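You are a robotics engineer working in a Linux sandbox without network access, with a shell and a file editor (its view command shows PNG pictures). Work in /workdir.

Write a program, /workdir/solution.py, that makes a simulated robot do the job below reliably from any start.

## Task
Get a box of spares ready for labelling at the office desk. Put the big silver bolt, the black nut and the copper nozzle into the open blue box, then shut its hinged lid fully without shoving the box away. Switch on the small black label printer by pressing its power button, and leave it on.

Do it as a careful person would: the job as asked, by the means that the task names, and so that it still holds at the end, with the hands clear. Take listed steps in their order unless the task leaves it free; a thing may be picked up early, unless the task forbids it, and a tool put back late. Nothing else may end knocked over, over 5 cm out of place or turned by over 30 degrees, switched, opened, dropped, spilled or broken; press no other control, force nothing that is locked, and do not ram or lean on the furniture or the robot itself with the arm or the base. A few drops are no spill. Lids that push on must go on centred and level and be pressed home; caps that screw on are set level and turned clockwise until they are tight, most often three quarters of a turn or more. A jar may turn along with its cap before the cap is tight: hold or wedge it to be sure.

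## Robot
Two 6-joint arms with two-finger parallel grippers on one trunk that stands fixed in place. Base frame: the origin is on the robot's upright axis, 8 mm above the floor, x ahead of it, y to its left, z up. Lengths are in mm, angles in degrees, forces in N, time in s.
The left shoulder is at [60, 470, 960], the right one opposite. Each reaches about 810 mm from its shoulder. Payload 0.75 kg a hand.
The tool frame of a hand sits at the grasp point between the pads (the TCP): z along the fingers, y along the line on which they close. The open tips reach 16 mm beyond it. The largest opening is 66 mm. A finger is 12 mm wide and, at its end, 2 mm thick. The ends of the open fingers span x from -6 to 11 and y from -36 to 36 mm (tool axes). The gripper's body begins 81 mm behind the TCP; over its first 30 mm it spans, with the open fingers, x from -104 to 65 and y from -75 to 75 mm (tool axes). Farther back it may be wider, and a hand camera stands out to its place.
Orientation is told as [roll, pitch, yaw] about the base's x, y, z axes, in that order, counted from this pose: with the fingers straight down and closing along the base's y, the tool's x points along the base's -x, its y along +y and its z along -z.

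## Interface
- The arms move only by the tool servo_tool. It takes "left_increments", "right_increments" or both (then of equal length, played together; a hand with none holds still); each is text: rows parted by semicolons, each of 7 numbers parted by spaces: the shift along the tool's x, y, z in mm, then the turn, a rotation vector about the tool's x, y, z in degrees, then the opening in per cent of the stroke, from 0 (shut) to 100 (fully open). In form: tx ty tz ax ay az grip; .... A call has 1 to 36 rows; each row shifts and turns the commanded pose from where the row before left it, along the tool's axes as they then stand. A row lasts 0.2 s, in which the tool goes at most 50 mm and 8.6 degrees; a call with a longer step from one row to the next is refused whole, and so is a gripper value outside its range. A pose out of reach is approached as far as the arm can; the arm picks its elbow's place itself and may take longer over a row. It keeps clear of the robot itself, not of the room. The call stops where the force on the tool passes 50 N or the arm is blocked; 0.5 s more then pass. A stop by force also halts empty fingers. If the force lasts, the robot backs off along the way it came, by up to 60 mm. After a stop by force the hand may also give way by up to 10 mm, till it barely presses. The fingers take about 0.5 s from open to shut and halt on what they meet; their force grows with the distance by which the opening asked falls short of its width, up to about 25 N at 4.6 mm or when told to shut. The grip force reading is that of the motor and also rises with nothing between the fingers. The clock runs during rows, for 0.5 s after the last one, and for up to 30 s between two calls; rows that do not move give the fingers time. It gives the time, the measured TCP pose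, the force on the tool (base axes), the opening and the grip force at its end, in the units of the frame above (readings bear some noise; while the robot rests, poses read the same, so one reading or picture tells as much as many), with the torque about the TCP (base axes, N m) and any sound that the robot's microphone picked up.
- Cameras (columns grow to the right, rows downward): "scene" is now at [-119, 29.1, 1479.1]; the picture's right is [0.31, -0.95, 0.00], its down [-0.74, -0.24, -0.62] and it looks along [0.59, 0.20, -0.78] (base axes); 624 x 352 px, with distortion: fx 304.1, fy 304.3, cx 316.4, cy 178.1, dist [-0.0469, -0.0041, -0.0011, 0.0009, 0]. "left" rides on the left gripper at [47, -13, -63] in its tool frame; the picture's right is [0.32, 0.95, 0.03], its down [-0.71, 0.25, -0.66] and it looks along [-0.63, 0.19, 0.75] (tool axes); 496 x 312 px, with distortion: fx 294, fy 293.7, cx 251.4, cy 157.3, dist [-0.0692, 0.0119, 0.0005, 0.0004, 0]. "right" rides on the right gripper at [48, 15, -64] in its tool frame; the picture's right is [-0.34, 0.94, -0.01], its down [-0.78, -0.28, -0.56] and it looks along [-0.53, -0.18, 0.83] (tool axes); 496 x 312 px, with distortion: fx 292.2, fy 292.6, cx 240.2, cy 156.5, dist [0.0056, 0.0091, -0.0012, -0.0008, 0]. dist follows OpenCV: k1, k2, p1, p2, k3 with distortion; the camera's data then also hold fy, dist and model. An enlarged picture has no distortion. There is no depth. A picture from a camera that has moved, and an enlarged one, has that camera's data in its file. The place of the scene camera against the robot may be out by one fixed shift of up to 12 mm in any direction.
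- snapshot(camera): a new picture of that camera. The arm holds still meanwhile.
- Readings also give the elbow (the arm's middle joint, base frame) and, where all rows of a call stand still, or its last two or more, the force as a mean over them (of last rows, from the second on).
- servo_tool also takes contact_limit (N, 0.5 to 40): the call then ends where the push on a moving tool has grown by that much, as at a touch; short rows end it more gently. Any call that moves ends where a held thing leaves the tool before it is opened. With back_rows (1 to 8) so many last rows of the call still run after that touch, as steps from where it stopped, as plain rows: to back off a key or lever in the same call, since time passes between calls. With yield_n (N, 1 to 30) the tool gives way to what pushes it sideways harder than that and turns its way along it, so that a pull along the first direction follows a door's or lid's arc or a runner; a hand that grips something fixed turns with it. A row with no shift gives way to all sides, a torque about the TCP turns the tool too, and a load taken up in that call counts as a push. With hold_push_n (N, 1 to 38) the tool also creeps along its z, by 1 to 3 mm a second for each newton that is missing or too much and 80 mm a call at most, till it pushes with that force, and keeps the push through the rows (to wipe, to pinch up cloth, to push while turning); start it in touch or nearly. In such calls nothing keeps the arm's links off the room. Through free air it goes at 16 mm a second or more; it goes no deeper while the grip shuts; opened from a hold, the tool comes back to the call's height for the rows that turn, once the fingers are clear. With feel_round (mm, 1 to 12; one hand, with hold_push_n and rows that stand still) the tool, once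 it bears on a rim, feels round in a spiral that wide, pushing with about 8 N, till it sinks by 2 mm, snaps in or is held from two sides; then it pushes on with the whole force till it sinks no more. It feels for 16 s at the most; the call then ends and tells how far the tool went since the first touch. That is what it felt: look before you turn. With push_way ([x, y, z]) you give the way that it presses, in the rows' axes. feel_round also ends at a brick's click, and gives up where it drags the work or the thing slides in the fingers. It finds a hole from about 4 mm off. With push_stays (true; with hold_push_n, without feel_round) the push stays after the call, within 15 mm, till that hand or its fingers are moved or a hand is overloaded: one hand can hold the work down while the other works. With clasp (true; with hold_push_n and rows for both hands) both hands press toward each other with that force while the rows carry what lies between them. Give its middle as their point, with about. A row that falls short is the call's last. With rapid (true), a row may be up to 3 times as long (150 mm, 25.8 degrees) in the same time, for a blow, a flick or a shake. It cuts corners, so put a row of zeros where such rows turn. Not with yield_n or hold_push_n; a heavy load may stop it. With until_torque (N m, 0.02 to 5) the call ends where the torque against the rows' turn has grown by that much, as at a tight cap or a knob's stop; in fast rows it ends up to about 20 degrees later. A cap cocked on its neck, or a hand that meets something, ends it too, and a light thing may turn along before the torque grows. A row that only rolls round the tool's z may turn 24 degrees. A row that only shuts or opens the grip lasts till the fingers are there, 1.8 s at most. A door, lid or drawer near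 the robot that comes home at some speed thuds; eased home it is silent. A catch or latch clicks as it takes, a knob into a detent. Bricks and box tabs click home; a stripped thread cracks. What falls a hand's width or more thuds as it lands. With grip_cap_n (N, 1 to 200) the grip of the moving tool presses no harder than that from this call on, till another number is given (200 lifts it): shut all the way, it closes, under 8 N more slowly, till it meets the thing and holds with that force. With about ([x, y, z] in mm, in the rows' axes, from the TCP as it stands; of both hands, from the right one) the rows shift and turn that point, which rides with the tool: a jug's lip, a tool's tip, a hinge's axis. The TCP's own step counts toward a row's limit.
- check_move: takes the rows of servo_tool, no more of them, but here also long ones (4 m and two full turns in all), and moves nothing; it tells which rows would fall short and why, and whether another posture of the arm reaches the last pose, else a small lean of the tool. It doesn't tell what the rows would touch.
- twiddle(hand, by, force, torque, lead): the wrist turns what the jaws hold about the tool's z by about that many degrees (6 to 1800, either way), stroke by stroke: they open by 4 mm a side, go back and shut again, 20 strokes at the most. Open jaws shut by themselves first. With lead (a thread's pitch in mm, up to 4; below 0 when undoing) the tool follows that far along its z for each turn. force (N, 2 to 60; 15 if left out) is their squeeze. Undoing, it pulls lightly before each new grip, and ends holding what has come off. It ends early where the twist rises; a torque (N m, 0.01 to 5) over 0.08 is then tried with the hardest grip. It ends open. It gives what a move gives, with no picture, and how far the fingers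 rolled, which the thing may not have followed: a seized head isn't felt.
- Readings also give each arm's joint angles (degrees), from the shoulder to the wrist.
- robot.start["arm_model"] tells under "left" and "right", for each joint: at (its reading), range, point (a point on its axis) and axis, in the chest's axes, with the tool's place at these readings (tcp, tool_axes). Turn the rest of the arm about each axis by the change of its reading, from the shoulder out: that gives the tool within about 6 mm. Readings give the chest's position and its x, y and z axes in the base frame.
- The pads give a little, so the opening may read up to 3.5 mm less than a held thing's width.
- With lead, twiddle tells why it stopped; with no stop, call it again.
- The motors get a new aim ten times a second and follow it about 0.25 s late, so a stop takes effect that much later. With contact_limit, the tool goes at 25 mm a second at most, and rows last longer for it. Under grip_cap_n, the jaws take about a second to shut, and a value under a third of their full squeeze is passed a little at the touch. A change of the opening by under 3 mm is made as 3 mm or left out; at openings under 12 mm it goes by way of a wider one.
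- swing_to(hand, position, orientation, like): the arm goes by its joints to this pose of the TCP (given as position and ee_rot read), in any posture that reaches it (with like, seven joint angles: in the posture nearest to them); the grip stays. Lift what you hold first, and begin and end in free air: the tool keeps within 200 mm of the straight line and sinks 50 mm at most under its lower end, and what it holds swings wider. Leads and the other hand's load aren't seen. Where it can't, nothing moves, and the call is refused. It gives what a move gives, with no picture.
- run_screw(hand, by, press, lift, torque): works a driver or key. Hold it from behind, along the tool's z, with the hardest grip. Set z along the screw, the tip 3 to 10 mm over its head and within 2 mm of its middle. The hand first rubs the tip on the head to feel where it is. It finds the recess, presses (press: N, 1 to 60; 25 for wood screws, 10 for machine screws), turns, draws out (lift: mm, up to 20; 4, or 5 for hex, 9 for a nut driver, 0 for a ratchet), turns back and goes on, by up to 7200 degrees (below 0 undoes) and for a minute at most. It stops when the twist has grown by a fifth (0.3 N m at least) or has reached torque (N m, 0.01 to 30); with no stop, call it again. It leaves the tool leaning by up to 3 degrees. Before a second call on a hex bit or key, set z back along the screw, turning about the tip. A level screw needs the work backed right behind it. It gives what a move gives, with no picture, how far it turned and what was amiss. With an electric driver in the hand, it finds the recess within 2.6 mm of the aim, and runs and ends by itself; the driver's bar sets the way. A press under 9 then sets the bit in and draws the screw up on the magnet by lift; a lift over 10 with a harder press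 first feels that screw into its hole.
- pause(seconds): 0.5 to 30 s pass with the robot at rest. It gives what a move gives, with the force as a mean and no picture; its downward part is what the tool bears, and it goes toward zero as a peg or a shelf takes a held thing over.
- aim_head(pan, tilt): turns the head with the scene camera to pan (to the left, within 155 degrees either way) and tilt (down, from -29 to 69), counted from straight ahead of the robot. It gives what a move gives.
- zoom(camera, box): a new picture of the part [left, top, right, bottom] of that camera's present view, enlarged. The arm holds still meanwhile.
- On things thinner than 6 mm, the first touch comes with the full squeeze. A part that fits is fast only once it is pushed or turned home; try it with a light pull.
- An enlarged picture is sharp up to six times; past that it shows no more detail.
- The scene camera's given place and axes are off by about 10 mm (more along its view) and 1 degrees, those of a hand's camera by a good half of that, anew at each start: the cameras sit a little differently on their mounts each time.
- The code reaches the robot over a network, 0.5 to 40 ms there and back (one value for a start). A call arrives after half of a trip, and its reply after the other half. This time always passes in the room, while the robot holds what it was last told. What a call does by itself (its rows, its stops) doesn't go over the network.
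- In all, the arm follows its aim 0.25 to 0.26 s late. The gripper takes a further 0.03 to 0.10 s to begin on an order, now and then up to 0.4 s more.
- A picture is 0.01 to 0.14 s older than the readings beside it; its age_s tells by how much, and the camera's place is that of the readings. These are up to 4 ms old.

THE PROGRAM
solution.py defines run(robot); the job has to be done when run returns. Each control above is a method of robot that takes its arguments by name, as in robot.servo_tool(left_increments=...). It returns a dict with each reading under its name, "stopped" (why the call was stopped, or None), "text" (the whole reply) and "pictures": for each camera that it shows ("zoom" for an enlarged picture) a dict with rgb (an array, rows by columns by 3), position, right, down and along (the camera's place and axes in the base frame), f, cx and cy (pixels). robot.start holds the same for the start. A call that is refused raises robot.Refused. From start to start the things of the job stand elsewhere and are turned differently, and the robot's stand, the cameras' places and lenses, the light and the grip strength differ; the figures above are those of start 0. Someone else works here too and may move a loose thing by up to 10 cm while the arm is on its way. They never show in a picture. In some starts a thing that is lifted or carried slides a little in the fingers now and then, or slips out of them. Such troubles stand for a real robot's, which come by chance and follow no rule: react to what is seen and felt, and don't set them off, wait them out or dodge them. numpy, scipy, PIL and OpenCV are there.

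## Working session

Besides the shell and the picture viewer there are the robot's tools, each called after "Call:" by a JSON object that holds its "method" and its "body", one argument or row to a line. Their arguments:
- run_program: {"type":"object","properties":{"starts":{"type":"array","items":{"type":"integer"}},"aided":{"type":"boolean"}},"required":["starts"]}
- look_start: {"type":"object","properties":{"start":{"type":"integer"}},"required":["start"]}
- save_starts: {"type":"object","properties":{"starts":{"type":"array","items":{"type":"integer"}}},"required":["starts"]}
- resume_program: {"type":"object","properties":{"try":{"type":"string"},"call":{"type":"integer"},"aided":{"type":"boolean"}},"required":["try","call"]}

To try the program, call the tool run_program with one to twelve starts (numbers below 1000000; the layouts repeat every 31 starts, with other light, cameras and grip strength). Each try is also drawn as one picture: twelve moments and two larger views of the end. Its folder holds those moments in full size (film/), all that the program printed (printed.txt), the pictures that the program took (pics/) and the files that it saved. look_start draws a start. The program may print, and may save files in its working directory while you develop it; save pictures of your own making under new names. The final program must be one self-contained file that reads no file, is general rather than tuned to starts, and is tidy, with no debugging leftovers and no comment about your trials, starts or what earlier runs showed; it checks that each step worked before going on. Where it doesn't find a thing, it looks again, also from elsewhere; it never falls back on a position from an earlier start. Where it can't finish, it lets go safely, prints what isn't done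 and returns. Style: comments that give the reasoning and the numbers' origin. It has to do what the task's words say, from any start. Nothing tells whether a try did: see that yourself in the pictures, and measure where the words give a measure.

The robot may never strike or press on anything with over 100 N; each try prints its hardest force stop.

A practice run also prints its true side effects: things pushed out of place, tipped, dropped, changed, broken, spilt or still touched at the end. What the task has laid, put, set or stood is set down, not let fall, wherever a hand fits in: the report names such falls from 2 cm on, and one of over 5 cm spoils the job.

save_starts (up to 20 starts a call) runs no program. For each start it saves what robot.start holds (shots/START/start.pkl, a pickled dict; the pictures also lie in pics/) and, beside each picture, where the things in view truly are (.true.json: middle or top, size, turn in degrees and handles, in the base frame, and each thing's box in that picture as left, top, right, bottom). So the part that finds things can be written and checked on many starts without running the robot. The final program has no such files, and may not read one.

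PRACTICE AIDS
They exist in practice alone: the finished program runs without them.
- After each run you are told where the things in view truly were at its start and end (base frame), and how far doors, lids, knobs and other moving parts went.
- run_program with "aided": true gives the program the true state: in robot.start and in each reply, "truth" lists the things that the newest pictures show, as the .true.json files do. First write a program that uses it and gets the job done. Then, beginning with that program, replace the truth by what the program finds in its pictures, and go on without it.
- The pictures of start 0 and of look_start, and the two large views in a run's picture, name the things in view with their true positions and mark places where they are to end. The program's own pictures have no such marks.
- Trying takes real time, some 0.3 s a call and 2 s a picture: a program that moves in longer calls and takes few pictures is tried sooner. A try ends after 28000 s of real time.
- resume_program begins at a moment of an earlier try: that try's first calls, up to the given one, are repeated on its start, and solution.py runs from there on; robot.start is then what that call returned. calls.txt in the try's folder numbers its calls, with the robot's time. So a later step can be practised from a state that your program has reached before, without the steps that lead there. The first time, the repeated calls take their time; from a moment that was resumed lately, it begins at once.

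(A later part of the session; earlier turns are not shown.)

```bash
cd /workdir && cat src/e_world.py dev/zdebug.py
```

```text
# ---------------------------------------------------------------------------- what is where

SHIFTED = 150.0  # how far from its known place a thing may be: moved by 100 mm, and errors


class Thing:
    """A thing of the job, as last sighted."""

    def __init__(self, world, name, shapes):
        self.world, self.name, self.shapes, self.shape = world, name, shapes, shapes[0]
        self.size_unknowns = world.add(np.ones(2), self.shape.size_spread)
        self.place_unknowns = self.sighting = self.last_seen = None

    @property
    def found(self):
        return self.place_unknowns is not None

    @property
    def place(self):
        return self.world.values[self.place_unknowns]

    @property
    def size(self):
        return self.world.values[self.size_unknowns]

    @property
    def origin(self):
        return self.place[:3] + self.world.desk * UP

    @property
    def axes(self):
        return turn(2, self.place[YAW])

    def suppose(self, shape, place):
        """Note where the hand has put it, until a picture tells better."""
        self.shape, self.place_unknowns = shape, self.world.add(place, np.full(5, 30.0))

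    def forget(self):
        if self.found:
            self.last_seen, self.place_unknowns = self.origin, None

    def corners(self):
        return np.vstack(self.shape.solids(self.size, self.place[LID])) @ self.axes.T + self.origin

    def blocks(self, lid=None):
        own = self.shape.blocks(self.size, self.place[LID] if lid is None else lid)
        return moved_blocks(own, self.axes, self.origin)


class World:
    """The least-squares estimate of all unknowns from all sightings so far."""

    def __init__(self):
        self.values, self.guesses, self.spreads = np.zeros((3, 0))
        self.covariance = np.zeros((0, 0))
        self.sightings, self.ties = [], []
        self.sites = []  # all places where things have been seen: there is desk between them
        self.finger_sightings = dict.fromkeys(HANDS, 0)
        self.desk_unknown = self.add([750.0], [25.0])  # an office desk's usual height
        self.mounts = {hand: self.add(np.zeros(6), [4, 4, 8, 0.6, 0.6, 0.6]) for hand in HANDS}
        self.mounts["scene"] = self.add(np.zeros(6), [11, 11, 15, 0.85, 0.85, 0.85])
        # Joint offsets grow toward the wrist; the last two are sags in degrees per N m.
        self.arm_terms = {hand: self.add([0, 0, 0, 0, 0, 0, 0.04, 0.06],
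                                         [0.9, 0.9, 0.9, 2.2, 2.2, 2.5, 0.05, 0.1]) for hand in HANDS}
        self.turn_head()
        self.box = Thing(self, "box", [Box()])
        self.printer = Thing(self, "printer", [Printer()])
        self.parts = [Thing(self, "bolt", [Bolt(False)]), Thing(self, "nut", [Nut(True), Nut(False)]), Thing(self, "nozzle", [Nozzle(True), Nozzle(False)])]
        self.things = [self.box, self.printer] + self.parts
        self.fingers = Thing(self, "fingers", [Fingers()])

    def add(self, guesses, spreads):
        """Make new unknowns; gives their indices."""
        first = len(self.values)
        self.values, self.guesses = np.r_[self.values, guesses], np.r_[self.guesses, guesses]
        self.spreads = np.r_[self.spreads, spreads]
        self.covariance = block_diag(self.covariance, np.diag(np.square(spreads)))
        return np.arange(first, len(self.values))

    def turn_head(self):
        """Part of the head camera's error is fixed to the trunk, and so changes with each turn."""
        self.head_play = self.add(np.zeros(6), np.repeat([4, 0.3], 3))

    @property
    def desk(self):
        return self.values[self.desk_unknown[0]]

    def joint_errors(self, hand, joints):
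        return arm_errors(self.values[self.arm_terms[hand]], joints)

    def camera(self, view):
        return view.pose(self.values[view.unknowns])

    def admit(self, view):
        """Give a view its unknowns. Play in the wrist shakes a hand's camera anew each time."""
        if view.camera in HANDS:
            play = self.add(np.zeros(6), np.repeat([0.5, 0.15], 3))
            view.unknowns = np.r_[self.mounts[view.camera], play, self.arm_terms[view.camera]]
        else:
            view.unknowns = np.r_[self.mounts[view.camera], self.head_play]

    def _fingers(self, view, opening):
        return self.sighting(view, self.fingers, self.fingers.shape, [0, 0, 0, 0, opening], np.full(5, 0.3))

    def fit_fingers(self, view, opening):
        """The outline of the open fingers tells how the camera sits on its hand."""
        known = self.finger_sightings[view.camera]
        if opening > FULL_OPENING - 3 and known < 3:
            sighting = self._fingers(view, opening).fit([], 2 if known else 12)
            if sighting.match > 0.8:
                self.accept(self.fingers, sighting)
                self.finger_sightings[view.camera] += 1

    def mask_fingers(self, view, opening):
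        for outline in self._fingers(view, opening).outlines():
            paint(view.unhidden, outline, 0)
        view.unhidden = cv2.erode(view.unhidden, np.ones((11, 11)))

    def blocks(self, but=()):
        return [one for thing in self.things if thing.found and thing not in but for one in thing.blocks()]

    def in_tray(self, point):
        if not self.box.found:
            return False
        x, y, _ = np.abs((point - self.box.origin) @ self.box.axes) / self.box.size[0]
        return x < Box.HALF_LENGTH and y < Box.HALF_WIDTH

    def box_astray(self, view):
        """Whether a picture has blue beside the box, or desk in it; for views that hide its outline."""
        box, (eye, axes) = self.box, self.camera(view)
        pixels = np.transpose(grid(*(range(2, side, 4) for side in view.size)))
        ends = view.cast(pixels, eye, axes, self.desk)
        shown = view.in_sight(pixels) & ~blocked(view.screens, eye, ends)
        column, row = pixels[shown].astype(int).T
        half = np.array([Box.HALF_LENGTH, Box.HALF_WIDTH, Box.RIM / 2]) * box.size[0]
        both = [(box.origin + half[2] * UP, box.axes, half), box.blocks()[4]]
        core, rind = (blocked([(*where, size + more) for *where, size in both], eye, ends[shown]) for more in (-12, 8))
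        blue = view.blueness[row, column] > 0.6
        desk = view.bareness[row, column] - view.blueness[row, column] > 0.8
        self.astray = (np.sum(blue & ~rind) + np.sum(desk & core)) / max(np.sum(blue | core), 100)
        return self.astray > 0.06

    def sighting(self, view, thing, shape, place, spread):
        """A sighting to be fitted, of a thing that is thought to be at `place`."""
        shared = np.r_[thing.size_unknowns, self.desk_unknown, view.unknowns]
        covariance = block_diag(np.diag(np.square(np.r_[spread, 0.3])), self.covariance[np.ix_(shared, shared)])
        return Sighting(view, shape, np.r_[place, 0, self.values[shared]], covariance)

    def accept(self, thing, sighting):
        """Take a sighting in. It has a place of its own, tied to the last unless the thing moved."""
        own = self.add(sighting.guess[:6], np.diag(sighting.precision)[:6] ** -0.5)
        unknowns = np.r_[own, thing.size_unknowns, self.desk_unknown, sighting.view.unknowns]
        self.values[unknowns] = sighting.values
        self.sightings.append((sighting, unknowns))
        thing.sighting = sighting
        last, same_way_up = thing.place_unknowns, thing.shape is sighting.shape
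        thing.place_unknowns, thing.shape = own[PLACE], sighting.shape
        self.solve()
        if thing is self.fingers:
            return
        if last is not None and same_way_up:
            self._tie(last, own[PLACE], sighting.shape)
        if all(length(thing.origin - site) > 40 for site in self.sites):
            self.sites.append(thing.origin)

    def _tie(self, last, new, shape):
        step = np.zeros((5, len(self.values)))
        step[range(5), new], step[range(5), last] = 1, -1
        change = step @ self.values
        whole_turns = np.zeros(5)
        period = min(shape.period, 180)  # a thing taken back to front has not moved either
        whole_turns[YAW] = np.round(change[YAW] / period) * period
        change -= whole_turns
        slack = np.array([0.4, 0.4, 0.4, 60 / shape.span, 0.3]) * (4 if isinstance(shape, Bolt) else 1)
        if change @ np.linalg.solve(step @ self.covariance @ step.T + np.diag(slack ** 2), change) < 30:
            self.ties.append((last, new, whole_turns, slack))
            self.solve()

    def solve(self):
        for _ in range(6):
            normal = np.diag(self.spreads ** -2.0)
            pull = normal @ (self.guesses - self.values)
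            for sighting, unknowns in self.sightings:
                misses, slopes = sighting.linearised(self.values[unknowns])
                # Sound sightings leave 5 to 20 here; one at odds with the rest counts less.
                weights = sighting.weights * min(40 / (sighting.weights @ misses ** 2), 1)
                normal[np.ix_(unknowns, unknowns)] += slopes.T * weights @ slopes
                pull[unknowns] -= slopes.T @ (weights * misses)
            for last, new, whole_turns, slack in self.ties:
                change = self.values[new] - self.values[last] - whole_turns
                weights = slack ** -2.0
                both = np.r_[last, new]
                normal[np.ix_(both, both)] += np.kron([[1, -1], [-1, 1]], np.diag(weights))
                pull[both] += np.r_[weights * change, -weights * change]
            self.covariance = np.linalg.inv(normal)
            step = self.covariance @ pull
            self.values = self.values + step
            if step @ pull < 0.5:
                break


class Search:
    """Looks for a thing, lying one way up, in one picture."""
    JOGS = np.array([(0.14, 0, 0), (0, 0.05, -5), (0, 0.06, 0)])  # spans along x and y, degrees

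    def __init__(self, world, view, thing, shape, about):
        self.world, self.view, self.thing, self.shape = world, view, thing, shape
        self.screens = view.screens + world.blocks(but=[thing])
        self.silhouettes = Silhouettes(view, *world.camera(view), shape, about, self.screens)

    def fitted(self, x, y, yaw, lid):
        boxed = isinstance(self.shape, Part) and self.world.in_tray(np.array([x, y, 0]))
        sighting = self.world.sighting(self.view, self.thing, self.shape, [x, y, Box.FLOOR * boxed, yaw, lid],
                                       [100, 100, 1.5 if boxed else 0.4, 30, 10])
        sighting.fit(self.screens, 0.04 * self.shape.span + 1)
        sighting.colour = self.silhouettes.colour_score(sighting.outlines())
        return sighting

    def jogged(self, sighting, along, across, twist):
        """The better of a sighting and a new fit from a little aside."""
        yaw, lid = sighting.values[[YAW, LID]]
        x, y, _ = sighting.values[:3] + turn(2, yaw) @ [along, across, 0] * self.shape.span
        return max(sighting, self.fitted(x, y, yaw + twist, lid), key=lambda one: one.merit)

    def polished(self, sighting):
        """A middling fit may cling to a facet or a shadow: jog it while that helps."""
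        for _ in range(3):
            before = sighting.merit
            for jog in np.r_[self.JOGS, -self.JOGS]:
                if 0.4 < sighting.match < 0.87:
                    sighting = self.jogged(sighting, *jog)
            if sighting.merit < before + 0.03:
                break
        return sighting

    def candidates(self, allowed, lid):
        solids = self.shape.solids(self.thing.size, lid)[:self.shape.joined]
        found = [self.fitted(*start, lid) for start in self.silhouettes.search(solids, allowed)]
        found.sort(key=lambda sighting: -sighting.merit)
        best = [self.polished(self.jogged(sighting, 0, 0, 180)) for sighting in found[:2]]
        return best + [self.fitted(*one.values[[X, Y, YAW, LID]] + [0, 0, 180, 0]) for one in best] + found[2:]


def candidates(world, view, thing, about, within):
    """Whatever looks like the thing within some distance of a spot on the desk, best first."""
    lids = [thing.place[LID]] if thing.found else [105.0, 70.0] if thing is world.box else [0.0]
    found = [sighting for shape in thing.shapes for lid in lids
             for sighting in Search(world, view, thing, shape, about).candidates(
                 lambda spots: length((spots - about)[..., :2]) < within, lid)]

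    def rank(sighting):
        """In doubt, a thing is as it was, and the printer faces whoever sits at the desk."""
        yaw = sighting.values[YAW]
        if thing is world.printer:
            spot = np.r_[sighting.values[:2], world.desk]
            likely = abs(wrap(yaw + 90 - bearing(spot - SHOULDER[nearer_hands(spot)[0]]))) < 90
        else:
            likely = thing.sighting is not None and abs(wrap(yaw - thing.sighting.values[YAW])) < 45
        return sighting.merit + (0.06 + 0.07 * likely) * (sighting.shape is thing.shape)

    return sorted(found, key=rank, reverse=True)


def confirm(world, view, thing):
    """Take in a thing if the picture shows it where it was. Gives the sighting in any case."""
    search = Search(world, view, thing, thing.shape, thing.origin)
    sighting = search.polished(search.fitted(*thing.place[[X, Y, YAW, LID]]))
    if sighting.convinces(expected=length((sighting.values[:3] - thing.place[:3])[:2]) < 6):
        world.accept(thing, sighting)
    return sighting


def discover(world, view, thing, about, within):
    """Take in a thing if the picture shows it near a spot. Tells whether it does."""
    for sighting in candidates(world, view, thing, about, within)[:3]:
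        if sighting.convinces(expected=False):
            world.accept(thing, sighting)
            return True
    return False




# ---- dev only
import pickle, time, traceback
_run = run
def run(robot):
    np.set_printoptions(precision=1, suppress=True, linewidth=200)
    L = open('log.txt', 'w', buffering=1); T = {}; D = {'views': [], 'calls': []}; J = []; now = [0.0]
    NAMES={'box':'lunch box','printer':'label printer','bolt':'hex bolt','nut':'hex nut','nozzle':'gas nozzle'}
    def log(*a): print('%3d %5.0f' % (len(D['calls']), now[0]), *a, file=L)
    def note(r):
        for t in r.get('truth', []):
            o = T.get(t['name'])
            if o and not (J and any(a.opening == 0 and a.width > 5 for a in J[0].arms.values()) and t['name'][:3] in 'hex gas') and (length(np.subtract(o['centre'], t['centre'])) > 2 or o.get('now') != t.get('now')): log('   TRUTH', t['name'], o['centre'], '->', t['centre'], 'yaw', t.get('yaw'), 'tilt', t.get('tilt'), t.get('now', ''))
            T[t['name']] = t
    def slim(r): return {**r, 'pictures': {c: {a: b for a, b in p.items() if a != 'rgb'} for c, p in r.get('pictures', {}).items()}}
    class R:
        start = robot.start; Refused = robot.Refused
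        def __getattr__(s, n):
            def call(**k):
                try: r = getattr(robot, n)(**k)
                except robot.Refused as e: log('   REFUSED', n, e); D['calls'].append((n, k, None)); raise
                note(r); now[0] = r.get('time_s', now[0])
                D['calls'].append((n, k, slim(r)))
                if r.get('stopped') or r.get('heard'): log('   EVENT', n, r.get('stopped'), r.get('heard'))
                return r
            return call
    note(robot.start); D['start'] = slim(robot.start)
    def brief(a): return getattr(a, 'name', None) or (a if isinstance(a, str) else getattr(getattr(a, 'part', None), 'name', ''))
    def hook(cls, name, before=None, after=None):
        f = getattr(cls, name)
        def g(*a, **k):
            if before: before(*a, **k)
            try: r = f(*a, **k)
            except Setback as e:
                if not hasattr(e, 'logged'): e.logged = 1; log('  SETBACK in', name, e)
                raise
            if after: after(r, *a, **k)
            return r
        setattr(cls, name, g)
    for n in ('pack', 'pick', 'put', 'swing_lid', 'latch_lid', 'shut_lid', 'switch_on', 'search', 'inspect', 'last_look', 'park', 'check_tray', 'relay'):
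        if hasattr(Job, n): hook(Job, n, before=lambda s, *a, n=n, **k: log(n, *map(brief, a)))
    views = []; hook(Scout, 'survey', before=J.append)
    def pic(v, s, *a, **k): v.no = len(D['calls']); v.marks = []; views.append(v)
    hook(Scout, 'picture', after=pic)
    def desc(s): return s.view.camera[0].upper() + ' v%.2f m%.2f d%.2f c%.2f z%.1f' % (s.seen, s.match, s.detail, s.colour, s.surprise)
    def mark(s, ok):
        if hasattr(s, 'weights') and len(s.weights) == len(s.points) and hasattr(s.view, 'marks'): s.view.marks.append((s.edges + s.normals * s.misses(s.values)[:, None], s.weights / max(s.weights.max(), 1e-9), ok))
    def acc(r, w, th, s):
        if th.name == 'fingers': return
        t = T.get(NAMES[th.name]); mark(s, True)
        log('    +', th.name, 'up' if getattr(th.shape, 'standing', 0) else '', desc(s), np.r_[th.origin, th.place[3:]].round().astype(int), 's%.3f' % (th.size[0] * th.size[1]), 'tied' if w.ties and w.ties[-1][1][0] == th.place_unknowns[0] else 'new', 'err %s' % (th.origin - np.r_[t['centre'][:2], t['foot_top_z'][0]]) if t else '')
    hook(World, 'accept', after=acc)
    G = globals(); c0 = G['confirm']; k0 = G['candidates']
    def confirm(w, v, th, *a, **k):
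        s = c0(w, v, th, *a, **k)
        if s is not th.sighting and s.seen > 0.1: log('    -', th.name, desc(s)); mark(s, False)
        return s
    def candidates(w, v, th, *a, **k):
        c = k0(w, v, th, *a, **k); log('    ?', th.name, *['%s %s |' % (desc(s), s.values[[0, 1, 3]]) for s in c[:2]])
        for s in c[:1]: mark(s, False)
        return c
    G['confirm'] = confirm; G['candidates'] = candidates
    hook(Arm, 'grip', after=lambda r, a, o: o == 0 and log('    grip', a.hand, a.width))
    hook(Arm, 'reach', after=lambda r, a, tcp, ax: log('    reach', r, tcp, 'off', a.pose[0] - tcp, 'F', a.force))
    hook(World, 'box_astray', after=lambda r, w, v: log('    astray', v.camera, r, '%.3f' % w.__dict__.get('astray', 0)))
    hook(Job, 'lamp_is_lit', after=lambda r, j, *a, **k: log('    lamp', r, getattr(j, 'green', '')))
    pressing = []
    hook(Arm, 'press', before=lambda a, tcp, *x, **k: pressing.append(tcp), after=lambda r, *x, **k: (pressing.clear(), log('    pressed', r)))
    hook(Arm, 'follow', after=lambda r, a, *x, **k: pressing and log('      at', a.pose[0] - pressing[0], 'F', a.force))
    hook(Planner, 'transfer', after=lambda g, *a, **k: log('    plan', g and '%s c%.0f+%.0f tilt %.0f/%.0f drop %.0f %s' % (g.hand, g.cost, g.release.cost, np.degrees(np.arccos(-g.axes[2, 2])), np.degrees(np.arccos(-g.release.axes[2, 2])), g.release.drop, g.release.place.round())))
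    try: _run(R())
    except Exception: log(traceback.format_exc()); print(traceback.format_exc()[-600:])
    log('end cpu', time.process_time())
    if not getattr(robot, 'replay', False): pickle.dump(D, open('d.pkl', 'wb'))
    pickle.dump({v.no: v.marks for v in views}, open('marks.pkl', 'wb'))
```

```bash
cd /workdir && cat src/c_shapes.py src/b_kin.py
```

```text
# ---------------------------------------------------------------------------- the things' shapes
#
# A shape is a few convex solids in the thing's own axes, with the origin on the desk. The
# measures come from fitting these solids to enlarged pictures; `size` scales them (all over,
# and in length alone), since the things vary by some percent. A solid's tint is the mix of red,
# green and blue that is higher inside its outline than outside; shiny solids have none.

DARK, LIGHT, SHINY = np.full(3, -0.58), np.full(3, 0.58), np.zeros(3)
BLUE, COPPER = np.array([-0.8, -0.1, 0.9]), np.array([0.75, -1.0, -0.2])


def ring(radius, height, corners=16):
    """A regular polygon with a side facing x."""
    angles = (np.arange(corners) + 0.5) * 2 * np.pi / corners
    return np.stack([radius * np.cos(angles), radius * np.sin(angles), np.full(corners, height)], -1)


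def prism(radius, bottom, top, corners=16):
    return np.vstack([ring(radius, bottom, corners), ring(radius, top, corners)])


def rounded_solid(half_length, half_width, radius, layers, blunting):
    """Rounded rectangles at each (inset, height); the corners' radius shrinks with the inset."""
    solid = []
    for inset, height in layers:
        points = ring(radius - blunting * inset, height, 20)
        straight = np.array([half_length, half_width]) - radius - (1 - blunting) * inset
        points[:, :2] += np.sign(points[:, :2]) * straight
        solid.append(points)
    return np.vstack(solid)


def block(low, high):
    """An upright block between two corners, as (middle, axes, half sizes)."""
    low, high = np.array(low, float), np.array(high, float)
    return (low + high) / 2, np.eye(3), (high - low) / 2


def moved_blocks(blocks, axes, origin, scale=1.0):
    return [(origin + axes @ middle * scale, axes @ own, half * scale) for middle, own, half in blocks]


def ramp(values, zero, one):
    return np.clip((values - zero) / (one - zero), 0, 1)


class Shape:
    """Each kind also gives its `span`, the `height` of its middle, `tints`, `solids`, `likeness`."""
    joined = 1       # so many of the first solids share one outline; the rest are details on it
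    period = 360     # the turn after which it looks the same again
    looseness = 0.4  # mm by which its true outline may differ from these solids'
    size_spread = (0.06, 0.001)

    def shows(self, index, points, eye):
        """Which points of a solid's outline can be seen from `eye`, in the thing's axes."""
        return np.full(len(points), True)

    def blocks(self, size, lid):
        return [block(solid.min(0), solid.max(0)) for solid in self.solids(size, lid)[:self.joined]]


class Box(Shape):
    """The hinge runs along x on the +y side; the lid's own axes start from the hinge."""
    tints, joined, span, height, looseness = (BLUE, BLUE), 2, 230.0, 60.0, 0.6
    HALF_LENGTH, HALF_WIDTH, RIM, FLOOR = 105.5, 69.5, 42.0, 3.6
    HINGE, LID_WIDTH, LID_DEPTH = np.array([0.0, 71.0, 44.3]), 141.5, 28.7
    HEADROOM = 63.0  # from floor to shut lid, less 3.5 mm for the error in a part's measured height

    def solids(self, size, lid):
        outline = self.HALF_LENGTH, self.HALF_WIDTH, 26
        tray = rounded_solid(*outline, [(9, 0), (6.7, 7), (0, self.RIM)], 0.4)
        cover = rounded_solid(*outline, [(0.4, 0.6), (3.5, 23.6), (11.2, self.LID_DEPTH)], 0.4)
        cover[:, 1] += self.HALF_WIDTH - self.LID_WIDTH
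        return [tray * size[0], (cover @ turn(0, lid) + self.HINGE) * size[0]]

    def shows(self, index, points, eye):
        """Latch and hinge stand out from the plain outline."""
        return (np.abs(points[:, 0]) > 38) & (length((points - self.HINGE)[:, 1:]) > 10)

    def blocks(self, size, lid):
        """The four walls, then the lid and its latch."""
        x, y, z, front = self.HALF_LENGTH, self.HALF_WIDTH, self.RIM + 1, -self.LID_WIDTH
        walls = [block((-x, -y, 0), (6 - x, y, z)), block((x - 6, -y, 0), (x, y, z)),
                 block((-x, -y - 2, 0), (x, 6 - y, z)), block((-x, y - 6, 0), (x, y + 4, z + 3))]
        cover = [block((-x, front, 0), (x, 0, self.LID_DEPTH)), block((-35, front - 6, 0), (35, front, 10))]
        return moved_blocks(walls + moved_blocks(cover, turn(0, -lid), self.HINGE), np.eye(3), 0, size[0])

    def likeness(self, view):
        return view.blueness


class Printer(Shape):
    """The body, and on its front (-y) the power button and the label that sticks out."""
    tints, span, height, looseness = (DARK, LIGHT, LIGHT), 190.0, 65.0, 0.6
    size_spread = (0.006, 0.001)
    FRONT, BUTTON, LAMP = -84.8, np.array([35.2, -88.9, 83.8]), np.array([35.2, -85.5, 101.0])

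    def solids(self, size, lid):
        edge = [(18.8 * (1 - np.cos(a)), 18.8 * (1 - np.sin(a))) for a in np.radians([10, 45, 80])]
        layers = [(inset, z) for inset, drop in edge for z in (13 + drop, 129.7 - drop)]
        button = prism(7.1, 0, 4) @ turn(0, 90.0) + self.BUTTON
        label = np.array([(x, y, z) for x in (-33, 33) for y, z in ((self.FRONT, 56.5), (-105.5, 47.2))])
        return [solid * size[0] for solid in (rounded_solid(64.1, 84.8, 18.8, layers, 1), button, label)]

    def shows(self, index, points, eye):
        """The lower edges are lost in the printer's shadow."""
        if index == 0:
            return points[:, 2] > 27
        return np.full(len(points), eye[1] < self.FRONT - 0.08 * length(eye))

    def blocks(self, size, lid):
        body, _, label = self.solids(size, lid)
        return [block(body.min(0) * [1, 1, 0], body.max(0)), block(label.min(0), label.max(0))]

    def likeness(self, view):
        dull = np.minimum(view.greyness, ramp(view.brightness, 0.95, 0.7))
        return np.maximum(ramp(view.brightness, 0.5, 0.3), dull) * (1 - view.blueness)


class Part(Shape):
    """A small part, built round its own axis z. It stands on its -z end, or lies along x."""
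    slope = 0.0            # of its axis as it lies
    grip_places = (0.0,)   # on its axis; it balances at the first
    leans = (-24, -12, 0, 12, 24)  # of the fingers' closing line against the desk
    periods = (60, 360)    # standing, lying

    def __init__(self, standing):
        self.standing, self.period = standing, self.periods[not standing]
        self.posture = np.eye(3) if standing else turn(1, -90 - self.slope)
        self.height = self.middle(np.ones(2))[2]

    def own_solids(self, size):
        return [solid * [1, 1, size[1]] * size[0] for solid in self.pieces]

    def sized_balls(self, size):
        """Balls (x, y, z, radius) that fill the part, in its own axes."""
        return self.balls * [1, 1, size[1], 1] * size[0]

    def middle(self, size):
        return -UP * (np.vstack(self.own_solids(size)) @ self.posture[2]).min()

    def solids(self, size, lid):
        return [solid @ self.posture.T + self.middle(size) for solid in self.own_solids(size)]

    def shows(self, index, points, eye):
        """A flat detail on an end shows only from that side."""
        end = self.pieces[index][:, 2]
        facing = np.sign(end[0]) * unit(eye - self.height * UP) @ self.posture[:, 2]
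        return np.full(len(points), np.ptp(end) > 0 or facing > 0.25)

    def closing_yaws(self):
        """Turns of the tool against the part at which the fingers close squarely on it."""
        return np.arange(0, 360, 10 if self.standing else 180)


class Nut(Part):
    """A six-sided body, and on each face its rim and its hole."""
    tints, span, width, periods = (SHINY,) * 5, 36.0, 28.6, (60, 180)
    pieces = [prism(16.5, -7.6, 7.6, 6)] + [ring(radius, z, 6) for radius in (16.5, 9) for z in (-7.6, 7.6)]
    balls, leans = np.c_[ring(9, 0, 6), np.full(6, 8.0)], (-10, 0, 10)

    def closing_yaws(self):
        return 90 + np.arange(0, 360, self.period)

    def likeness(self, view):
        dull = view.greyness * ramp(view.brightness, 1.45, 1.25)  # glare makes it light grey
        return np.maximum(dull, ramp(view.brightness, 0.55, 0.3)) * (1 - view.blueness)


class Bolt(Part):
    """Head, shank, and the head's upper flat."""
    tints, joined, span, width, looseness = (SHINY,) * 3, 2, 70.0, 18.0, 0.7
    slope, grip_places = 4.3, (-9.5, 6.0, 22.0)
    pieces = prism(17.6, -46, -33.2, 6), prism(9, -33.2, 46.3), prism(17.6, -46, -33.2, 6)[[0, 5, 6, 11]]
    balls = np.array([(0, 0, -36, 17.5)] + [(0, 0, z, 10) for z in range(-20, 41, 12)])

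    def likeness(self, view):
        """Only its upper facets are grey; the others mirror the desk."""
        dull = np.maximum(view.greyness, 0.5 * ramp(view.brightness, 0.8, 0.5))
        return dull * (1 - view.blueness)


class Nozzle(Part):
    """A tube, and the dark bore at each end, which tells a standing one from a lying one."""
    tints, span, width, periods = (COPPER, DARK, DARK), 50.0, 22.0, (1, 360)
    size_spread, grip_places = (0.07, 0.08), (0.0, 9.0)
    pieces = np.vstack([prism(11, -30, 8), ring(8.3, 30)]), ring(6.3, 30), ring(9, -30)
    balls = np.array([(0, 0, z, 12) for z in range(-22, 23, 11)])

    def likeness(self, view):
        return view.redness


class Fingers(Shape):
    """Both fingers in tool axes, as wedges; here `lid` is the opening."""
    tints, joined, span, looseness = (DARK, DARK), 2, 60.0, 0.15
    WEDGE = np.array([(x, y, 16) for x in (-2.2, 7.8) for y in (0.3, 1.7)]
                     + [(x, y, -48.4) for x in (-25, 20.7) for y in (6.5, 30.1)])

    def solids(self, size, lid):
        return [(self.WEDGE + [0, lid / 2, 0]) * [1, side, 1] for side in (-1, 1)]

    def shows(self, index, points, eye):
        return points[:, 2] > -25


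# ---------------------------------------------------------------------------- geometry

def turn(axis, degrees):
    """Rotation matrices about the x (0), y (1) or z (2) axis, one for each angle given."""
    angle = np.radians(degrees)
    i, j = (axis + 1) % 3, (axis + 2) % 3
    matrix = np.zeros(np.shape(angle) + (3, 3))
    matrix[..., axis, axis] = 1
    matrix[..., i, i] = matrix[..., j, j] = np.cos(angle)
    matrix[..., j, i] = np.sin(angle)
    matrix[..., i, j] = -matrix[..., j, i]
    return matrix


def rotation(vector):
    """Rotation matrix of a rotation vector in degrees."""
    return cv2.Rodrigues(np.radians(np.asarray(vector, float)))[0]


def length(vectors):
    return np.linalg.norm(vectors, axis=-1)


def unit(vectors):
    return vectors / np.maximum(length(vectors), 1e-9)[..., None]


def wrap(degrees):
    return (degrees + 180) % 360 - 180


def bearing(vector):
    return np.degrees(np.arctan2(vector[..., 1], vector[..., 0]))


def grid(*ranges):
    """All combinations of the values, as one array for each range."""
    return [values.ravel().astype(float) for values in np.meshgrid(*ranges, indexing="ij")]


def tool_axes(yaw, pitch=0.0, lean=0.0):
    """Axes of a tool that points down, then is pitched about its closing line, leant and turned."""
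    return turn(2, yaw) @ turn(0, lean) @ turn(1, pitch) @ np.diag([-1.0, 1.0, -1.0])


# ---------------------------------------------------------------------------- the arms

# Link lengths and joint ranges as arm_model gives them, without its third joint, which is fixed.
# The left arm counts its three roll joints the other way round.
SENSE = {"left": -1.0, "right": 1.0}
SHOULDER = {"left": np.array([60.0, 470.0, 960.0]), "right": np.array([60.0, -470.0, 960.0])}
UPPER_ARM, FOREARM, WRIST_TO_TCP, UPPER_ARM_CRANK = 305.85, 300.0, 200.0, 11.23
# The ranges keep a margin for the joints' errors. The elbow stays bent by 32 degrees at least:
# on a straighter arm, friction alone reads as nearly the 50 N that stop a call.
JOINT_LOW = np.array([-170.0, -95.0, 32.0, -168.0, -98.0, -165.0])
JOINT_HIGH = np.array([170.0, 66.0, 168.0, 168.0, 120.0, 165.0])
FULL_OPENING = 66.0
TIP = np.array([2.5, 0.0, 16.0])  # middle of the fingers' ends, in tool axes
TIP_HALF_WIDTH = 5.5


def nearer_hands(point):
    return sorted(HANDS, key=lambda hand: length(point - SHOULDER[hand]))


def forward(hand, joints):
    """TCP, tool axes and elbow for joint angles (..., 6)."""
    q = np.moveaxis(np.asarray(joints, float), -1, 0)
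    sense = SENSE[hand]
    waist = turn(2, sense * q[0])
    elbow = SHOULDER[hand] + (waist @ turn(1, q[1] + UPPER_ARM_CRANK))[..., 2] * UPPER_ARM
    forearm = waist @ turn(1, q[1] + q[2])
    axes = forearm @ turn(2, sense * q[3]) @ turn(1, q[4]) @ turn(2, sense * q[5])
    return elbow + forearm[..., 2] * FOREARM + axes[..., 2] * WRIST_TO_TCP, axes, elbow


def inverse(hand, tcp, axes, near=None):
    """Joint angles (elbow up) for tool poses; NaN where a pose is out of reach.

    Of the wrist's two solutions it gives the one nearer to `near`, else the less rolled one.
    """
    sense = SENSE[hand]
    wrist = tcp - axes[..., 2] * WRIST_TO_TCP - SHOULDER[hand]
    span = length(wrist)

    def corner(side, opposite):
        cosine = (side ** 2 + span ** 2 - opposite ** 2) / (2 * side * span)
        return np.degrees(np.arccos(np.where(np.abs(cosine) <= 1, cosine, np.nan)))

    waist = bearing(wrist)
    slope = np.degrees(np.arctan2(length(wrist[..., :2]), wrist[..., 2]))
    shoulder = slope - corner(UPPER_ARM, FOREARM) - UPPER_ARM_CRANK
    forearm = slope + corner(FOREARM, UPPER_ARM)
    rest = np.swapaxes(turn(2, waist) @ turn(1, forearm), -1, -2) @ axes
    roll = sense * bearing(rest[..., 2])
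    bend = np.degrees(np.arccos(np.clip(rest[..., 2, 2], -1, 1)))
    twist = sense * np.degrees(np.arctan2(rest[..., 2, 1], -rest[..., 2, 0]))
    flip = np.abs(wrap(roll - (0.0 if near is None else near[..., 3]))) > 90
    return np.stack([sense * waist, shoulder, forearm - shoulder, wrap(roll + 180 * flip),
                     np.where(flip, -bend, bend), wrap(twist + 180 * flip)], axis=-1)


def strain(joints):
    """Cost of a posture: it rises near full stretch and a straight wrist, inf out of range."""
    allowed = np.all((joints >= JOINT_LOW) & (joints <= JOINT_HIGH), axis=-1)
    cost = (0.5 * np.maximum(58 - joints[..., 2], 0) + 0.5 * np.maximum(joints[..., 2] - 145, 0)
            + 0.8 * np.maximum(22 - np.abs(joints[..., 4]), 0)
            + 0.3 * np.maximum(np.abs(joints[..., 5]) - 150, 0))
    return np.where(allowed, cost, np.inf)


def weight_moments(joints):
    """Rough moments (N m) of the arm's own weight about its joints; only two of them matter."""
    upper = np.sin(np.radians(joints[..., 1] + UPPER_ARM_CRANK))
    fore = np.sin(np.radians(joints[..., 1] + joints[..., 2]))
    moments = np.zeros(np.shape(joints))
    moments[..., 2] = 5.0 * fore
    moments[..., 1] = 7.2 * upper + 5.0 * fore
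    return moments


def motor_lag(joints, heading):
    """How far the command must lead joints that move in the sense `heading` (+1 or -1 each).

    The motors are springs that bear weight and friction. The figures come from comparing
    commands with readings: a lowering shoulder tracks, a rising one trails by up to 3 degrees.
    """
    moments = weight_moments(joints)
    friction = np.array([0.15, 0.47, 0.42, 0.18, 0.25, 0.15]) + [0, 0.09, 0, 0, 0, 0] * np.abs(moments)
    droop = np.array([0, 0.1, 0, 0, 0, 0]) + [0, 0.15, 0.1, 0, 0, 0] * moments
    return heading * friction - droop
```

```bash
cd /workdir && cat src/d_vision.py; ls; ls runs 2>/dev/null | tail
```

```text
# ---------------------------------------------------------------------------- pictures

def blocked(blocks, eye, points):
    """Whether any of the blocks lies between the eye and each point."""
    ways = np.float32(points - eye)
    starts = np.float32(eye if np.ndim(eye) == 1 else np.broadcast_to(eye, ways.shape)).reshape(-1, 3)
    hit = np.zeros(ways.size // 3, bool)
    for middle, axes, half in blocks:
        start = np.float32(axes.T @ (starts - middle).T)
        pace = 1 / (np.float32(axes.T) @ ways.reshape(-1, 3).T + np.float32(1e-12))
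        spread = np.abs(np.float32(half)[:, None] * pace)
        hit |= np.maximum((-start * pace - spread).max(0), 0) < np.minimum((spread - start * pace).min(0), 1)
    return hit.reshape(ways.shape[:-1])


def paint(canvas, pixels, value):
    """Fill the convex hull of the pixels."""
    hull = cv2.convexHull(np.round(16 * np.clip(pixels, -9000, 9000)).astype(np.int32))
    cv2.fillConvexPoly(canvas, hull, value, shift=4)


def edge_grain(picture):
    """Squared gradients at twice their angle, so that edges of either sign point the same way."""
    dx, dy = (np.atleast_3d(cv2.Sobel(picture, -1, i, 1 - i, scale=1 / 8)) for i in (1, 0))
    return np.dstack([(dx * dx - dy * dy).sum(-1), 2 * (dx * dy).sum(-1)])


def arm_errors(terms, joints):
    """True less read joint angles: an offset for each joint, and sag of shoulder and elbow."""
    return terms[..., :6] + terms[..., 6:] @ np.eye(6)[1:3] * weight_moments(joints)


class View:
    """An enlarged (so undistorted) picture, with the place that its camera is said to have."""

    def __init__(self, camera, picture, readings=None):
        self.camera, self.readings = camera, readings
        self.rgb = cv2.GaussianBlur(picture["rgb"].astype(np.float32), (0, 0), 0.7)
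        self.size = np.array(self.rgb.shape[1::-1])
        self.focal, self.centre = picture["f"], np.array([picture["cx"], picture["cy"]])
        self.eye = np.array(picture["position"], float)
        self.axes = Rotation.from_matrix(
            np.array([picture[key] for key in ("right", "down", "along")], float).T).as_matrix()
        self.unhidden = np.ones(self.rgb.shape[:2], np.uint8)
        self.screens = []   # blocks of the robot that may hide things
        self.unknowns = []  # where the world keeps this camera's errors
        if readings is not None:
            tcp, tool, _ = forward(camera, readings)
            self.eye, self.axes = (self.eye - tcp) @ tool, tool.T @ self.axes
        # Thin edges, all counted alike: a shiny part's are faint, and a shadow's strong.
        edges = cv2.Canny(np.uint8(cv2.GaussianBlur(self.rgb, (0, 0), 0.7)), 16, 36, L2gradient=True)
        self.grain = unit(edge_grain(self.rgb)) * (edges[..., None] > 0)
        self._classify()

    def _classify(self):
        """Colour classes from ratios to the desk's brown, which takes out light and colour cast."""
        red, green, blue = np.moveaxis(np.log(cv2.GaussianBlur(self.rgb, (0, 0), 1.0) + 8), -1, 0)
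        warmth, rust, light = red - blue, red - green, self.rgb.mean(-1)
        wood = (warmth > 0.17) & (rust > 0) & (rust < 0.32) & (rust < 0.6 * warmth) & (light > 70)
        if wood.mean() > 0.03:
            desk_warmth, desk_rust, desk_light = (np.median(tone[wood]) for tone in (warmth, rust, light))
        else:
            desk_warmth, desk_rust, desk_light = 0.4, 0.15, 150.0
        self.blueness = np.minimum(ramp(blue - green, 0.14, 0.28), ramp(-warmth, 0.2, 0.45))
        self.greyness = ramp(warmth / desk_warmth, 0.75, 0.4)
        self.brightness = light / desk_light
        # Copper that mirrors the blue box looks dark purple.
        purple = ramp(rust - desk_rust, -0.16, -0.04) * ramp(blue - green, 0.05, 0.2) * ramp(self.brightness, 0.7, 0.5)
        self.redness = np.maximum(ramp(rust - desk_rust, 0.1, 0.22), purple)
        self.greenness = ramp(green - np.maximum(red, blue), 0.12, 0.25) * ramp(self.rgb[..., 1], 90, 130)
        desk = (1 - self.greyness) * ramp(self.brightness, 0.15, 0.3) * ramp(self.brightness, 1.5, 1.3)
        self.bareness = np.maximum(desk, self.blueness)  # what a part may lie on

    def mounted(self, errors):
        """The camera's place and axes on its mount, given its lasting and its passing errors."""
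        shift, tilt = np.split(errors[..., :6] + errors[..., 6:12], 2, axis=-1)
        return (self.eye + shift @ self.axes.T,
                self.axes @ turn(0, tilt[..., 0]) @ turn(1, tilt[..., 1]) @ turn(2, tilt[..., 2]))

    def pose(self, errors):
        """The same in the base frame; for a hand's camera the arm's errors follow those twelve."""
        eye, axes = self.mounted(errors)
        if self.readings is None:
            return eye, axes
        tcp, tool, _ = forward(self.camera, self.readings + arm_errors(errors[..., 12:], self.readings))
        return tcp + (tool @ eye[..., None])[..., 0], tool @ axes

    def project(self, points, eye, axes):
        """Pixels and depths of points (..., n, 3)."""
        local = (points - eye[..., None, :]) @ axes
        return self.centre + self.focal * local[..., :2] / np.maximum(local[..., 2:], 4), local[..., 2]

    def cast(self, pixels, eye, axes, level):
        """Where the rays of pixels meet a level, or else a point far out on them."""
        rays = np.insert((pixels - self.centre) / self.focal, 2, 1, axis=-1) @ axes.T
        return eye + rays * (level - eye[2]) / np.minimum(rays[..., 2:], -0.05)

    def in_sight(self, pixels, margin=2):
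        within = np.all((pixels >= margin) & (pixels <= self.size - 1 - margin), axis=-1)
        column, row = np.moveaxis(np.where(within[..., None], pixels + 0.5, 0).astype(int), -1, 0)
        return within & (self.unhidden[row, column] > 0)


# A sighting's values: the thing's place (x, y, lift over the desk, yaw, lid), the pixels by which
# blur swells its outline, its two sizes, the desk's height, and then the camera's errors.
X, Y, LIFT, YAW, LID, SWELL = range(6)
PLACE, SIZE, DESK, CAMERA = slice(0, 5), slice(6, 8), 8, slice(9, None)


class Sighting:
    """One thing in one picture: points of its outline, and the edges that go with them."""

    def __init__(self, view, shape, guess, covariance):
        self.view, self.shape = view, shape
        self.guess, self.values = guess, guess.copy()
        self.precision = np.linalg.inv(covariance)
        self.seen = 0.0    # share of the outline that is in sight
        self.match = 0.0   # share of that which lies on edges
        self.detail = 0.4  # the same for the details alone; middling while none are in sight
        self.colour = 0.0  # how well the silhouette covers the thing's colour

    def _placed(self, points, values):
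        """The thing's points and the camera in one frame."""
        if isinstance(self.shape, Fingers):
            return points, *self.view.mounted(values[..., CAMERA])
        origin = values[..., :3] + values[..., DESK, None] * UP
        return points @ turn(2, -values[..., YAW]) + origin[..., None, :], *self.view.pose(values[..., CAMERA])

    def outlines(self):
        return [self.view.project(*self._placed(solid, self.values))[0]
                for solid in self.shape.solids(self.values[SIZE], self.values[LID])[:self.shape.joined]]

    def misses(self, values):
        """Pixels by which the outline lies outside its edges, for values (..., n)."""
        change = values[..., [LID, SIZE.start, SIZE.start + 1]] - self.form
        points = self.points + np.tensordot(change, self.flex, 1)
        pixels = self.view.project(*self._placed(points, values))[0]
        return ((pixels - self.edges) * self.normals).sum(-1) + values[..., SWELL, None]

    def linearised(self, values):
        misses = self.misses(values + 1e-3 * np.eye(len(values) + 1, len(values), -1))
        return misses[0], (misses[1:] - misses[0]).T / 1e-3

    def _trace(self, screens):
        """Spread points over the outline as it is now thought to be; keep those in sight."""
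        shape, view, size, lid = self.shape, self.view, self.values[SIZE], self.values[LID]
        solids = shape.solids(size, lid)
        corners = np.vstack(solids)
        placed, eye, axes = self._placed(corners, self.values)
        pixels = view.project(placed, eye, axes)[0]
        own_eye = (eye - self.values[:3] - self.values[DESK] * UP) @ turn(2, self.values[YAW])
        firsts = np.cumsum([0] + [len(solid) for solid in solids])
        hulls = [first + cv2.convexHull(np.float32(pixels[first:last]), returnPoints=False)[:, 0]
                 for first, last in zip(firsts, firsts[1:])]
        sides = [pixels[np.roll(hull, -1)] - pixels[hull] for hull in hulls]
        outward = [unit(side) @ [[0, -1], [1, 0]] for side in sides]
        mixes, normals, owners = [], [], []
        for index, hull in enumerate(hulls):
            way = np.r_[0, np.cumsum(length(sides[index]))]
            stops = np.interp(np.arange(1, way[-1], np.clip(way[-1] / 80, 3, 8)), way, np.arange(len(way)))
            side, share = stops.astype(int), stops[:, None] % 1
            pick = np.eye(len(corners))
            mix = pick[hull[side]] * (1 - share) + pick[np.roll(hull, -1)[side]] * share
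            keep = shape.shows(index, mix @ corners, own_eye)
            for other in range(shape.joined):
                outside = (((mix @ pixels)[:, None] - pixels[hulls[other]]) * outward[other]).sum(-1).max(-1)
                if other != index:
                    keep &= (outside if index < shape.joined else np.abs(outside)) > 2
            mixes.append(mix[keep])
            normals.append(outward[index][side[keep]])
            owners += [index] * keep.sum()
        mix = np.vstack(mixes)
        pixels, depths = view.project(mix @ placed, eye, axes)
        keep = view.in_sight(pixels) & (depths > 20) & ~blocked(screens, eye, mix @ placed)
        outer = np.less(owners, shape.joined)
        self.seen, mix = keep[outer].sum() / max(outer.sum(), 1), mix[keep]
        self.form, self.points = np.r_[lid, size], mix @ corners
        self.flex = np.array([mix @ (np.vstack(shape.solids(size + step[1:], lid + step[0])) - corners)
                              for step in 1e-3 * np.eye(3)]) / 1e-3
        self.edges, self.normals, self.owners = pixels[keep], np.vstack(normals)[keep], np.array(owners, int)[keep]
        self.scale = view.focal / depths[keep]  # pixels to the mm
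        self.noise = np.hypot(0.4, shape.looseness * self.scale)

    def _snap(self, reach):
        """Move each point along its normal to the best edge within about `reach` mm."""
        reach = np.clip(reach * self.scale, 2.5 * self.noise, 45)
        steps = np.arange(-np.ceil(1.5 * reach.max()) - 2, np.ceil(1.5 * reach.max()) + 3)
        spots = self.edges[:, None] + steps[:, None] * self.normals[:, None]
        aside = 1.5 * self.normals[:, None] @ [[0, -1], [1, 0]]
        lanes = np.array([cv2.remap(self.view.rgb, np.float32(spots + k * aside), None, cv2.INTER_LINEAR,
                                    borderMode=cv2.BORDER_REPLICATE) for k in (-1, 0, 1)])
        fall = -np.gradient(lanes.mean(0), axis=1)
        tints = np.array(self.shape.tints)[self.owners, None]
        strength = np.where(tints.any(-1), (fall * tints).sum(-1), length(fall))
        # Edges that cross the outline at a slant count less; so do strong ones beyond a point.
        strength = (strength - length(lanes[2] - lanes[0]) / 3) * self.view.in_sight(spots, 1)
        before, here, after = strength[:, :-2], strength[:, 1:-1], strength[:, 2:]
        merit = (np.sqrt(np.maximum(here - 1.5, 0)) * (here >= np.maximum(before, after))
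                 * np.exp(-(steps[1:-1] / reach[:, None]) ** 2))
        best = np.arange(len(merit)), merit.argmax(1)
        peak = (after[best] - before[best]) / (4 * here[best] - 2 * (before[best] + after[best]) + 1e-6)
        self.found = merit[best] > 0.1
        self.edges = self.edges + (self.found * (steps[1:-1][best[1]] + peak))[:, None] * self.normals
        return reach

    def fit(self, screens, reach):
        """Pull the outline onto the picture's edges, from up to `reach` mm away."""
        for share in (1, 0.7, 0.45, 0.25, 0.1, 0):
            self._trace(screens)
            if len(self.points) < 12:
                self.seen = self.match = 0.0
                break
            tolerance = self._snap(share * reach)
            misses, slopes = self.linearised(self.values)
            step = np.zeros(len(self.values))
            for width in (2.5, 1.6, 1.2, 1.2):
                trust = self.found * np.maximum(1 - ((misses + slopes @ step) / (width * tolerance)) ** 2, 0) ** 2
                # Neighbouring points err alike, so a whole outline counts as 30 points at most.
                self.weights = trust / (tolerance / 2.5) ** 2 * min(30 / len(trust), 1)
                step = np.linalg.solve(self.precision + slopes.T * self.weights @ slopes,
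                                       self.precision @ (self.guess - self.values) - slopes.T @ (self.weights * misses))
            self.values = self.values + step
            self.match = trust.mean()
            if np.sum(self.owners >= self.shape.joined) > 8:
                self.detail = trust[self.owners >= self.shape.joined].mean()
        return self

    @property
    def merit(self):
        return self.match * min(0.6 + 0.5 * self.seen, 1) + 0.25 * self.detail + 0.25 * self.colour

    @property
    def surprise(self):
        """By how many standard deviations the fit left what was expected."""
        change = self.values - self.guess
        return np.sqrt(change @ self.precision @ change)

    def convinces(self, expected):
        """Clutter reaches a match of 0.65, and for the bolt, along the desk's edges, even more.

        So where the thing is not expected, its colour and the bolt's head have to bear it out.
        """
        match = self.match - 0.6 * max(0.65 - self.seen, 0)  # the less is seen, the better it must fit
        if self.seen < 0.35 or self.surprise > 5:
            return False
        if expected:
            return match > 0.66 and self.colour > -0.1
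        if isinstance(self.shape, Bolt):
            return match > 0.75 and self.detail > 0.55
        return match > 0.67 and self.detail > 0.35 and self.colour > 0.25 * self.seen


class Silhouettes:
    """Compares a shape's silhouette with the colours and edges of a shrunk picture."""
    SPAN, HALF = 32, 36  # pixels to which the thing is shrunk, and half the side of a template
    BORDER = 60          # unknown pixels all round, so that a thing may lie partly outside

    def __init__(self, view, eye, axes, shape, about, screens):
        self.view, self.eye, self.axes, self.shape = view, eye, axes, shape
        depth = max((about + shape.height * UP - eye) @ axes[:, 2], 60)
        self.shrink = min(self.SPAN * depth / (shape.span * view.focal), 1)
        like, self.ground = self._shrunk(shape.likeness(view)), self._shrunk(view.bareness)
        pixels = (np.dstack(np.indices(like.shape)[::-1]) - self.BORDER + 0.5) / self.shrink - 0.5
        self.spots = view.cast(pixels, eye, axes, about[2] + shape.height)
        known = view.in_sight(pixels) & ~blocked(screens, eye, self.spots)
        grain = cv2.GaussianBlur(self._shrunk(view.grain), (0, 0), 0.6) * 2 / self.shrink
        grain /= np.maximum(length(grain), 1)[..., None]
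        self.evidence = np.float32(np.dstack([like, known, grain]) * known[..., None])

    def _shrunk(self, layer):
        small = cv2.resize(np.float32(layer), None, fx=self.shrink, fy=self.shrink, interpolation=cv2.INTER_AREA)
        return cv2.copyMakeBorder(small, *[self.BORDER] * 4, cv2.BORDER_REPLICATE)

    def _template(self, outlines, edge_weight):
        """Colour inside the outlines counts for the thing; its lack, or colour around, against."""
        inside = np.zeros((6 * self.HALF + 3,) * 2, np.uint8)
        for outline in outlines:
            paint(inside, 3 * (outline * self.shrink + self.HALF) + 1, 255)
        inside = np.float32(cv2.blur(inside, (3, 3))[1::3, 1::3]) / 255
        around = cv2.dilate(inside, np.ones((9, 9))) - inside
        grain = edge_grain(inside)
        inside /= max(inside.sum(), 1)
        return np.dstack([1.5 * inside - around / max(around.sum(), 1), -0.5 * inside,
                          edge_weight * grain / max(length(grain).sum(), 1)])

    def _slide(self, template, cell, reach):
        """The best score of a template within `reach` of a cell, and the cell that has it."""
        half = self.HALF + reach
        row, column = np.clip(cell, half, np.array(self.ground.shape) - half - 1)
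        patch = self.evidence[row - half:row + half + 1, column - half:column + half + 1]
        scores = cv2.matchTemplate(patch, template, cv2.TM_CCORR)
        return scores.max(), np.array([row, column]) - reach + np.unravel_index(scores.argmax(), scores.shape)

    def colour_score(self, outlines):
        """1 for a silhouette that is all in sight and alone of its colour; -0.5 for bare desk."""
        cell = np.round((np.vstack(outlines).mean(0) + 0.5) * self.shrink - 0.5)
        middle = (cell + 0.5) / self.shrink - 0.5
        template = self._template([outline - middle for outline in outlines], 0)
        return self._slide(template, cell[::-1].astype(int) + self.BORDER, 0)[0]

    def _seeds(self, allowed):
        """Cells in patches of the colour, those on bare desk first; all over if the area is small."""
        allowed = allowed(self.spots) * self.evidence[..., 1]
        like = cv2.morphologyEx(self.evidence[..., 0], cv2.MORPH_TOPHAT, np.ones((2 * self.SPAN,) * 2))
        like += 0.5 * length(self.evidence[..., 2:])
        blobs = (cv2.GaussianBlur(like, (0, 0), 7) - cv2.GaussianBlur(like, (0, 0), 18)) * allowed
        cells = np.argwhere((blobs > 0.05) & (blobs == cv2.dilate(blobs, np.ones((19, 19)))))
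        lattice = 26 * np.argwhere(cv2.blur(like * allowed, (26, 26))[::26, ::26] > 0.12)
        blobs *= 0.03 + cv2.GaussianBlur(self.ground, (0, 0), 18) ** 3
        return sorted(cells, key=lambda cell: -blobs[tuple(cell)])[:9] + list(lattice) * (len(lattice) < 14)

    def search(self, solids, allowed):
        """The best few (x, y, yaw) among the spots for which `allowed` holds."""
        solids = [np.zeros((1, 3))] + [solid - self.shape.height * UP for solid in solids]

        def tried(cell, yaw, reach):
            middle, *outlines = (self.view.project(self.spots[tuple(cell)] + solid @ turn(2, -yaw),
                                                   self.eye, self.axes)[0] for solid in solids)
            score, cell = self._slide(self._template([outline - middle for outline in outlines], 2), cell, reach)
            return score, tuple(cell), yaw

        chosen = []
        for score, cell, yaw in sorted((tried(cell, yaw, 19) for cell in self._seeds(allowed)
                                        for yaw in range(0, self.shape.period, 12)), reverse=True):
            rivals = [other for _, near, other in chosen if length(np.subtract(cell, near)) < 0.4 * self.SPAN]
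            if score > 0.2 and len(chosen) < 12 and all(abs(wrap(yaw - other)) > 40 for other in rivals):
                chosen.append((score, cell, yaw))
        # Again from the better spots, since the perspective changes, and in finer turns.
        for step in (8, 4):
            chosen = [max(tried(cell, yaw + k * step, 6) for k in (-1, 0, 1)) for _, cell, yaw in chosen]
        return [(*self.spots[cell][:2], yaw) for score, cell, yaw in sorted(set(chosen), reverse=True)[:6]
                if score > 0.6 * max(chosen)[0]]


dev
mk.sh
pics
runs
shots
solution.py
src
start0
013_start147
013_start148
014_start28
014_start4
015_start1
015_start16
015_start23
015_start24
015_start28
015_start4
```

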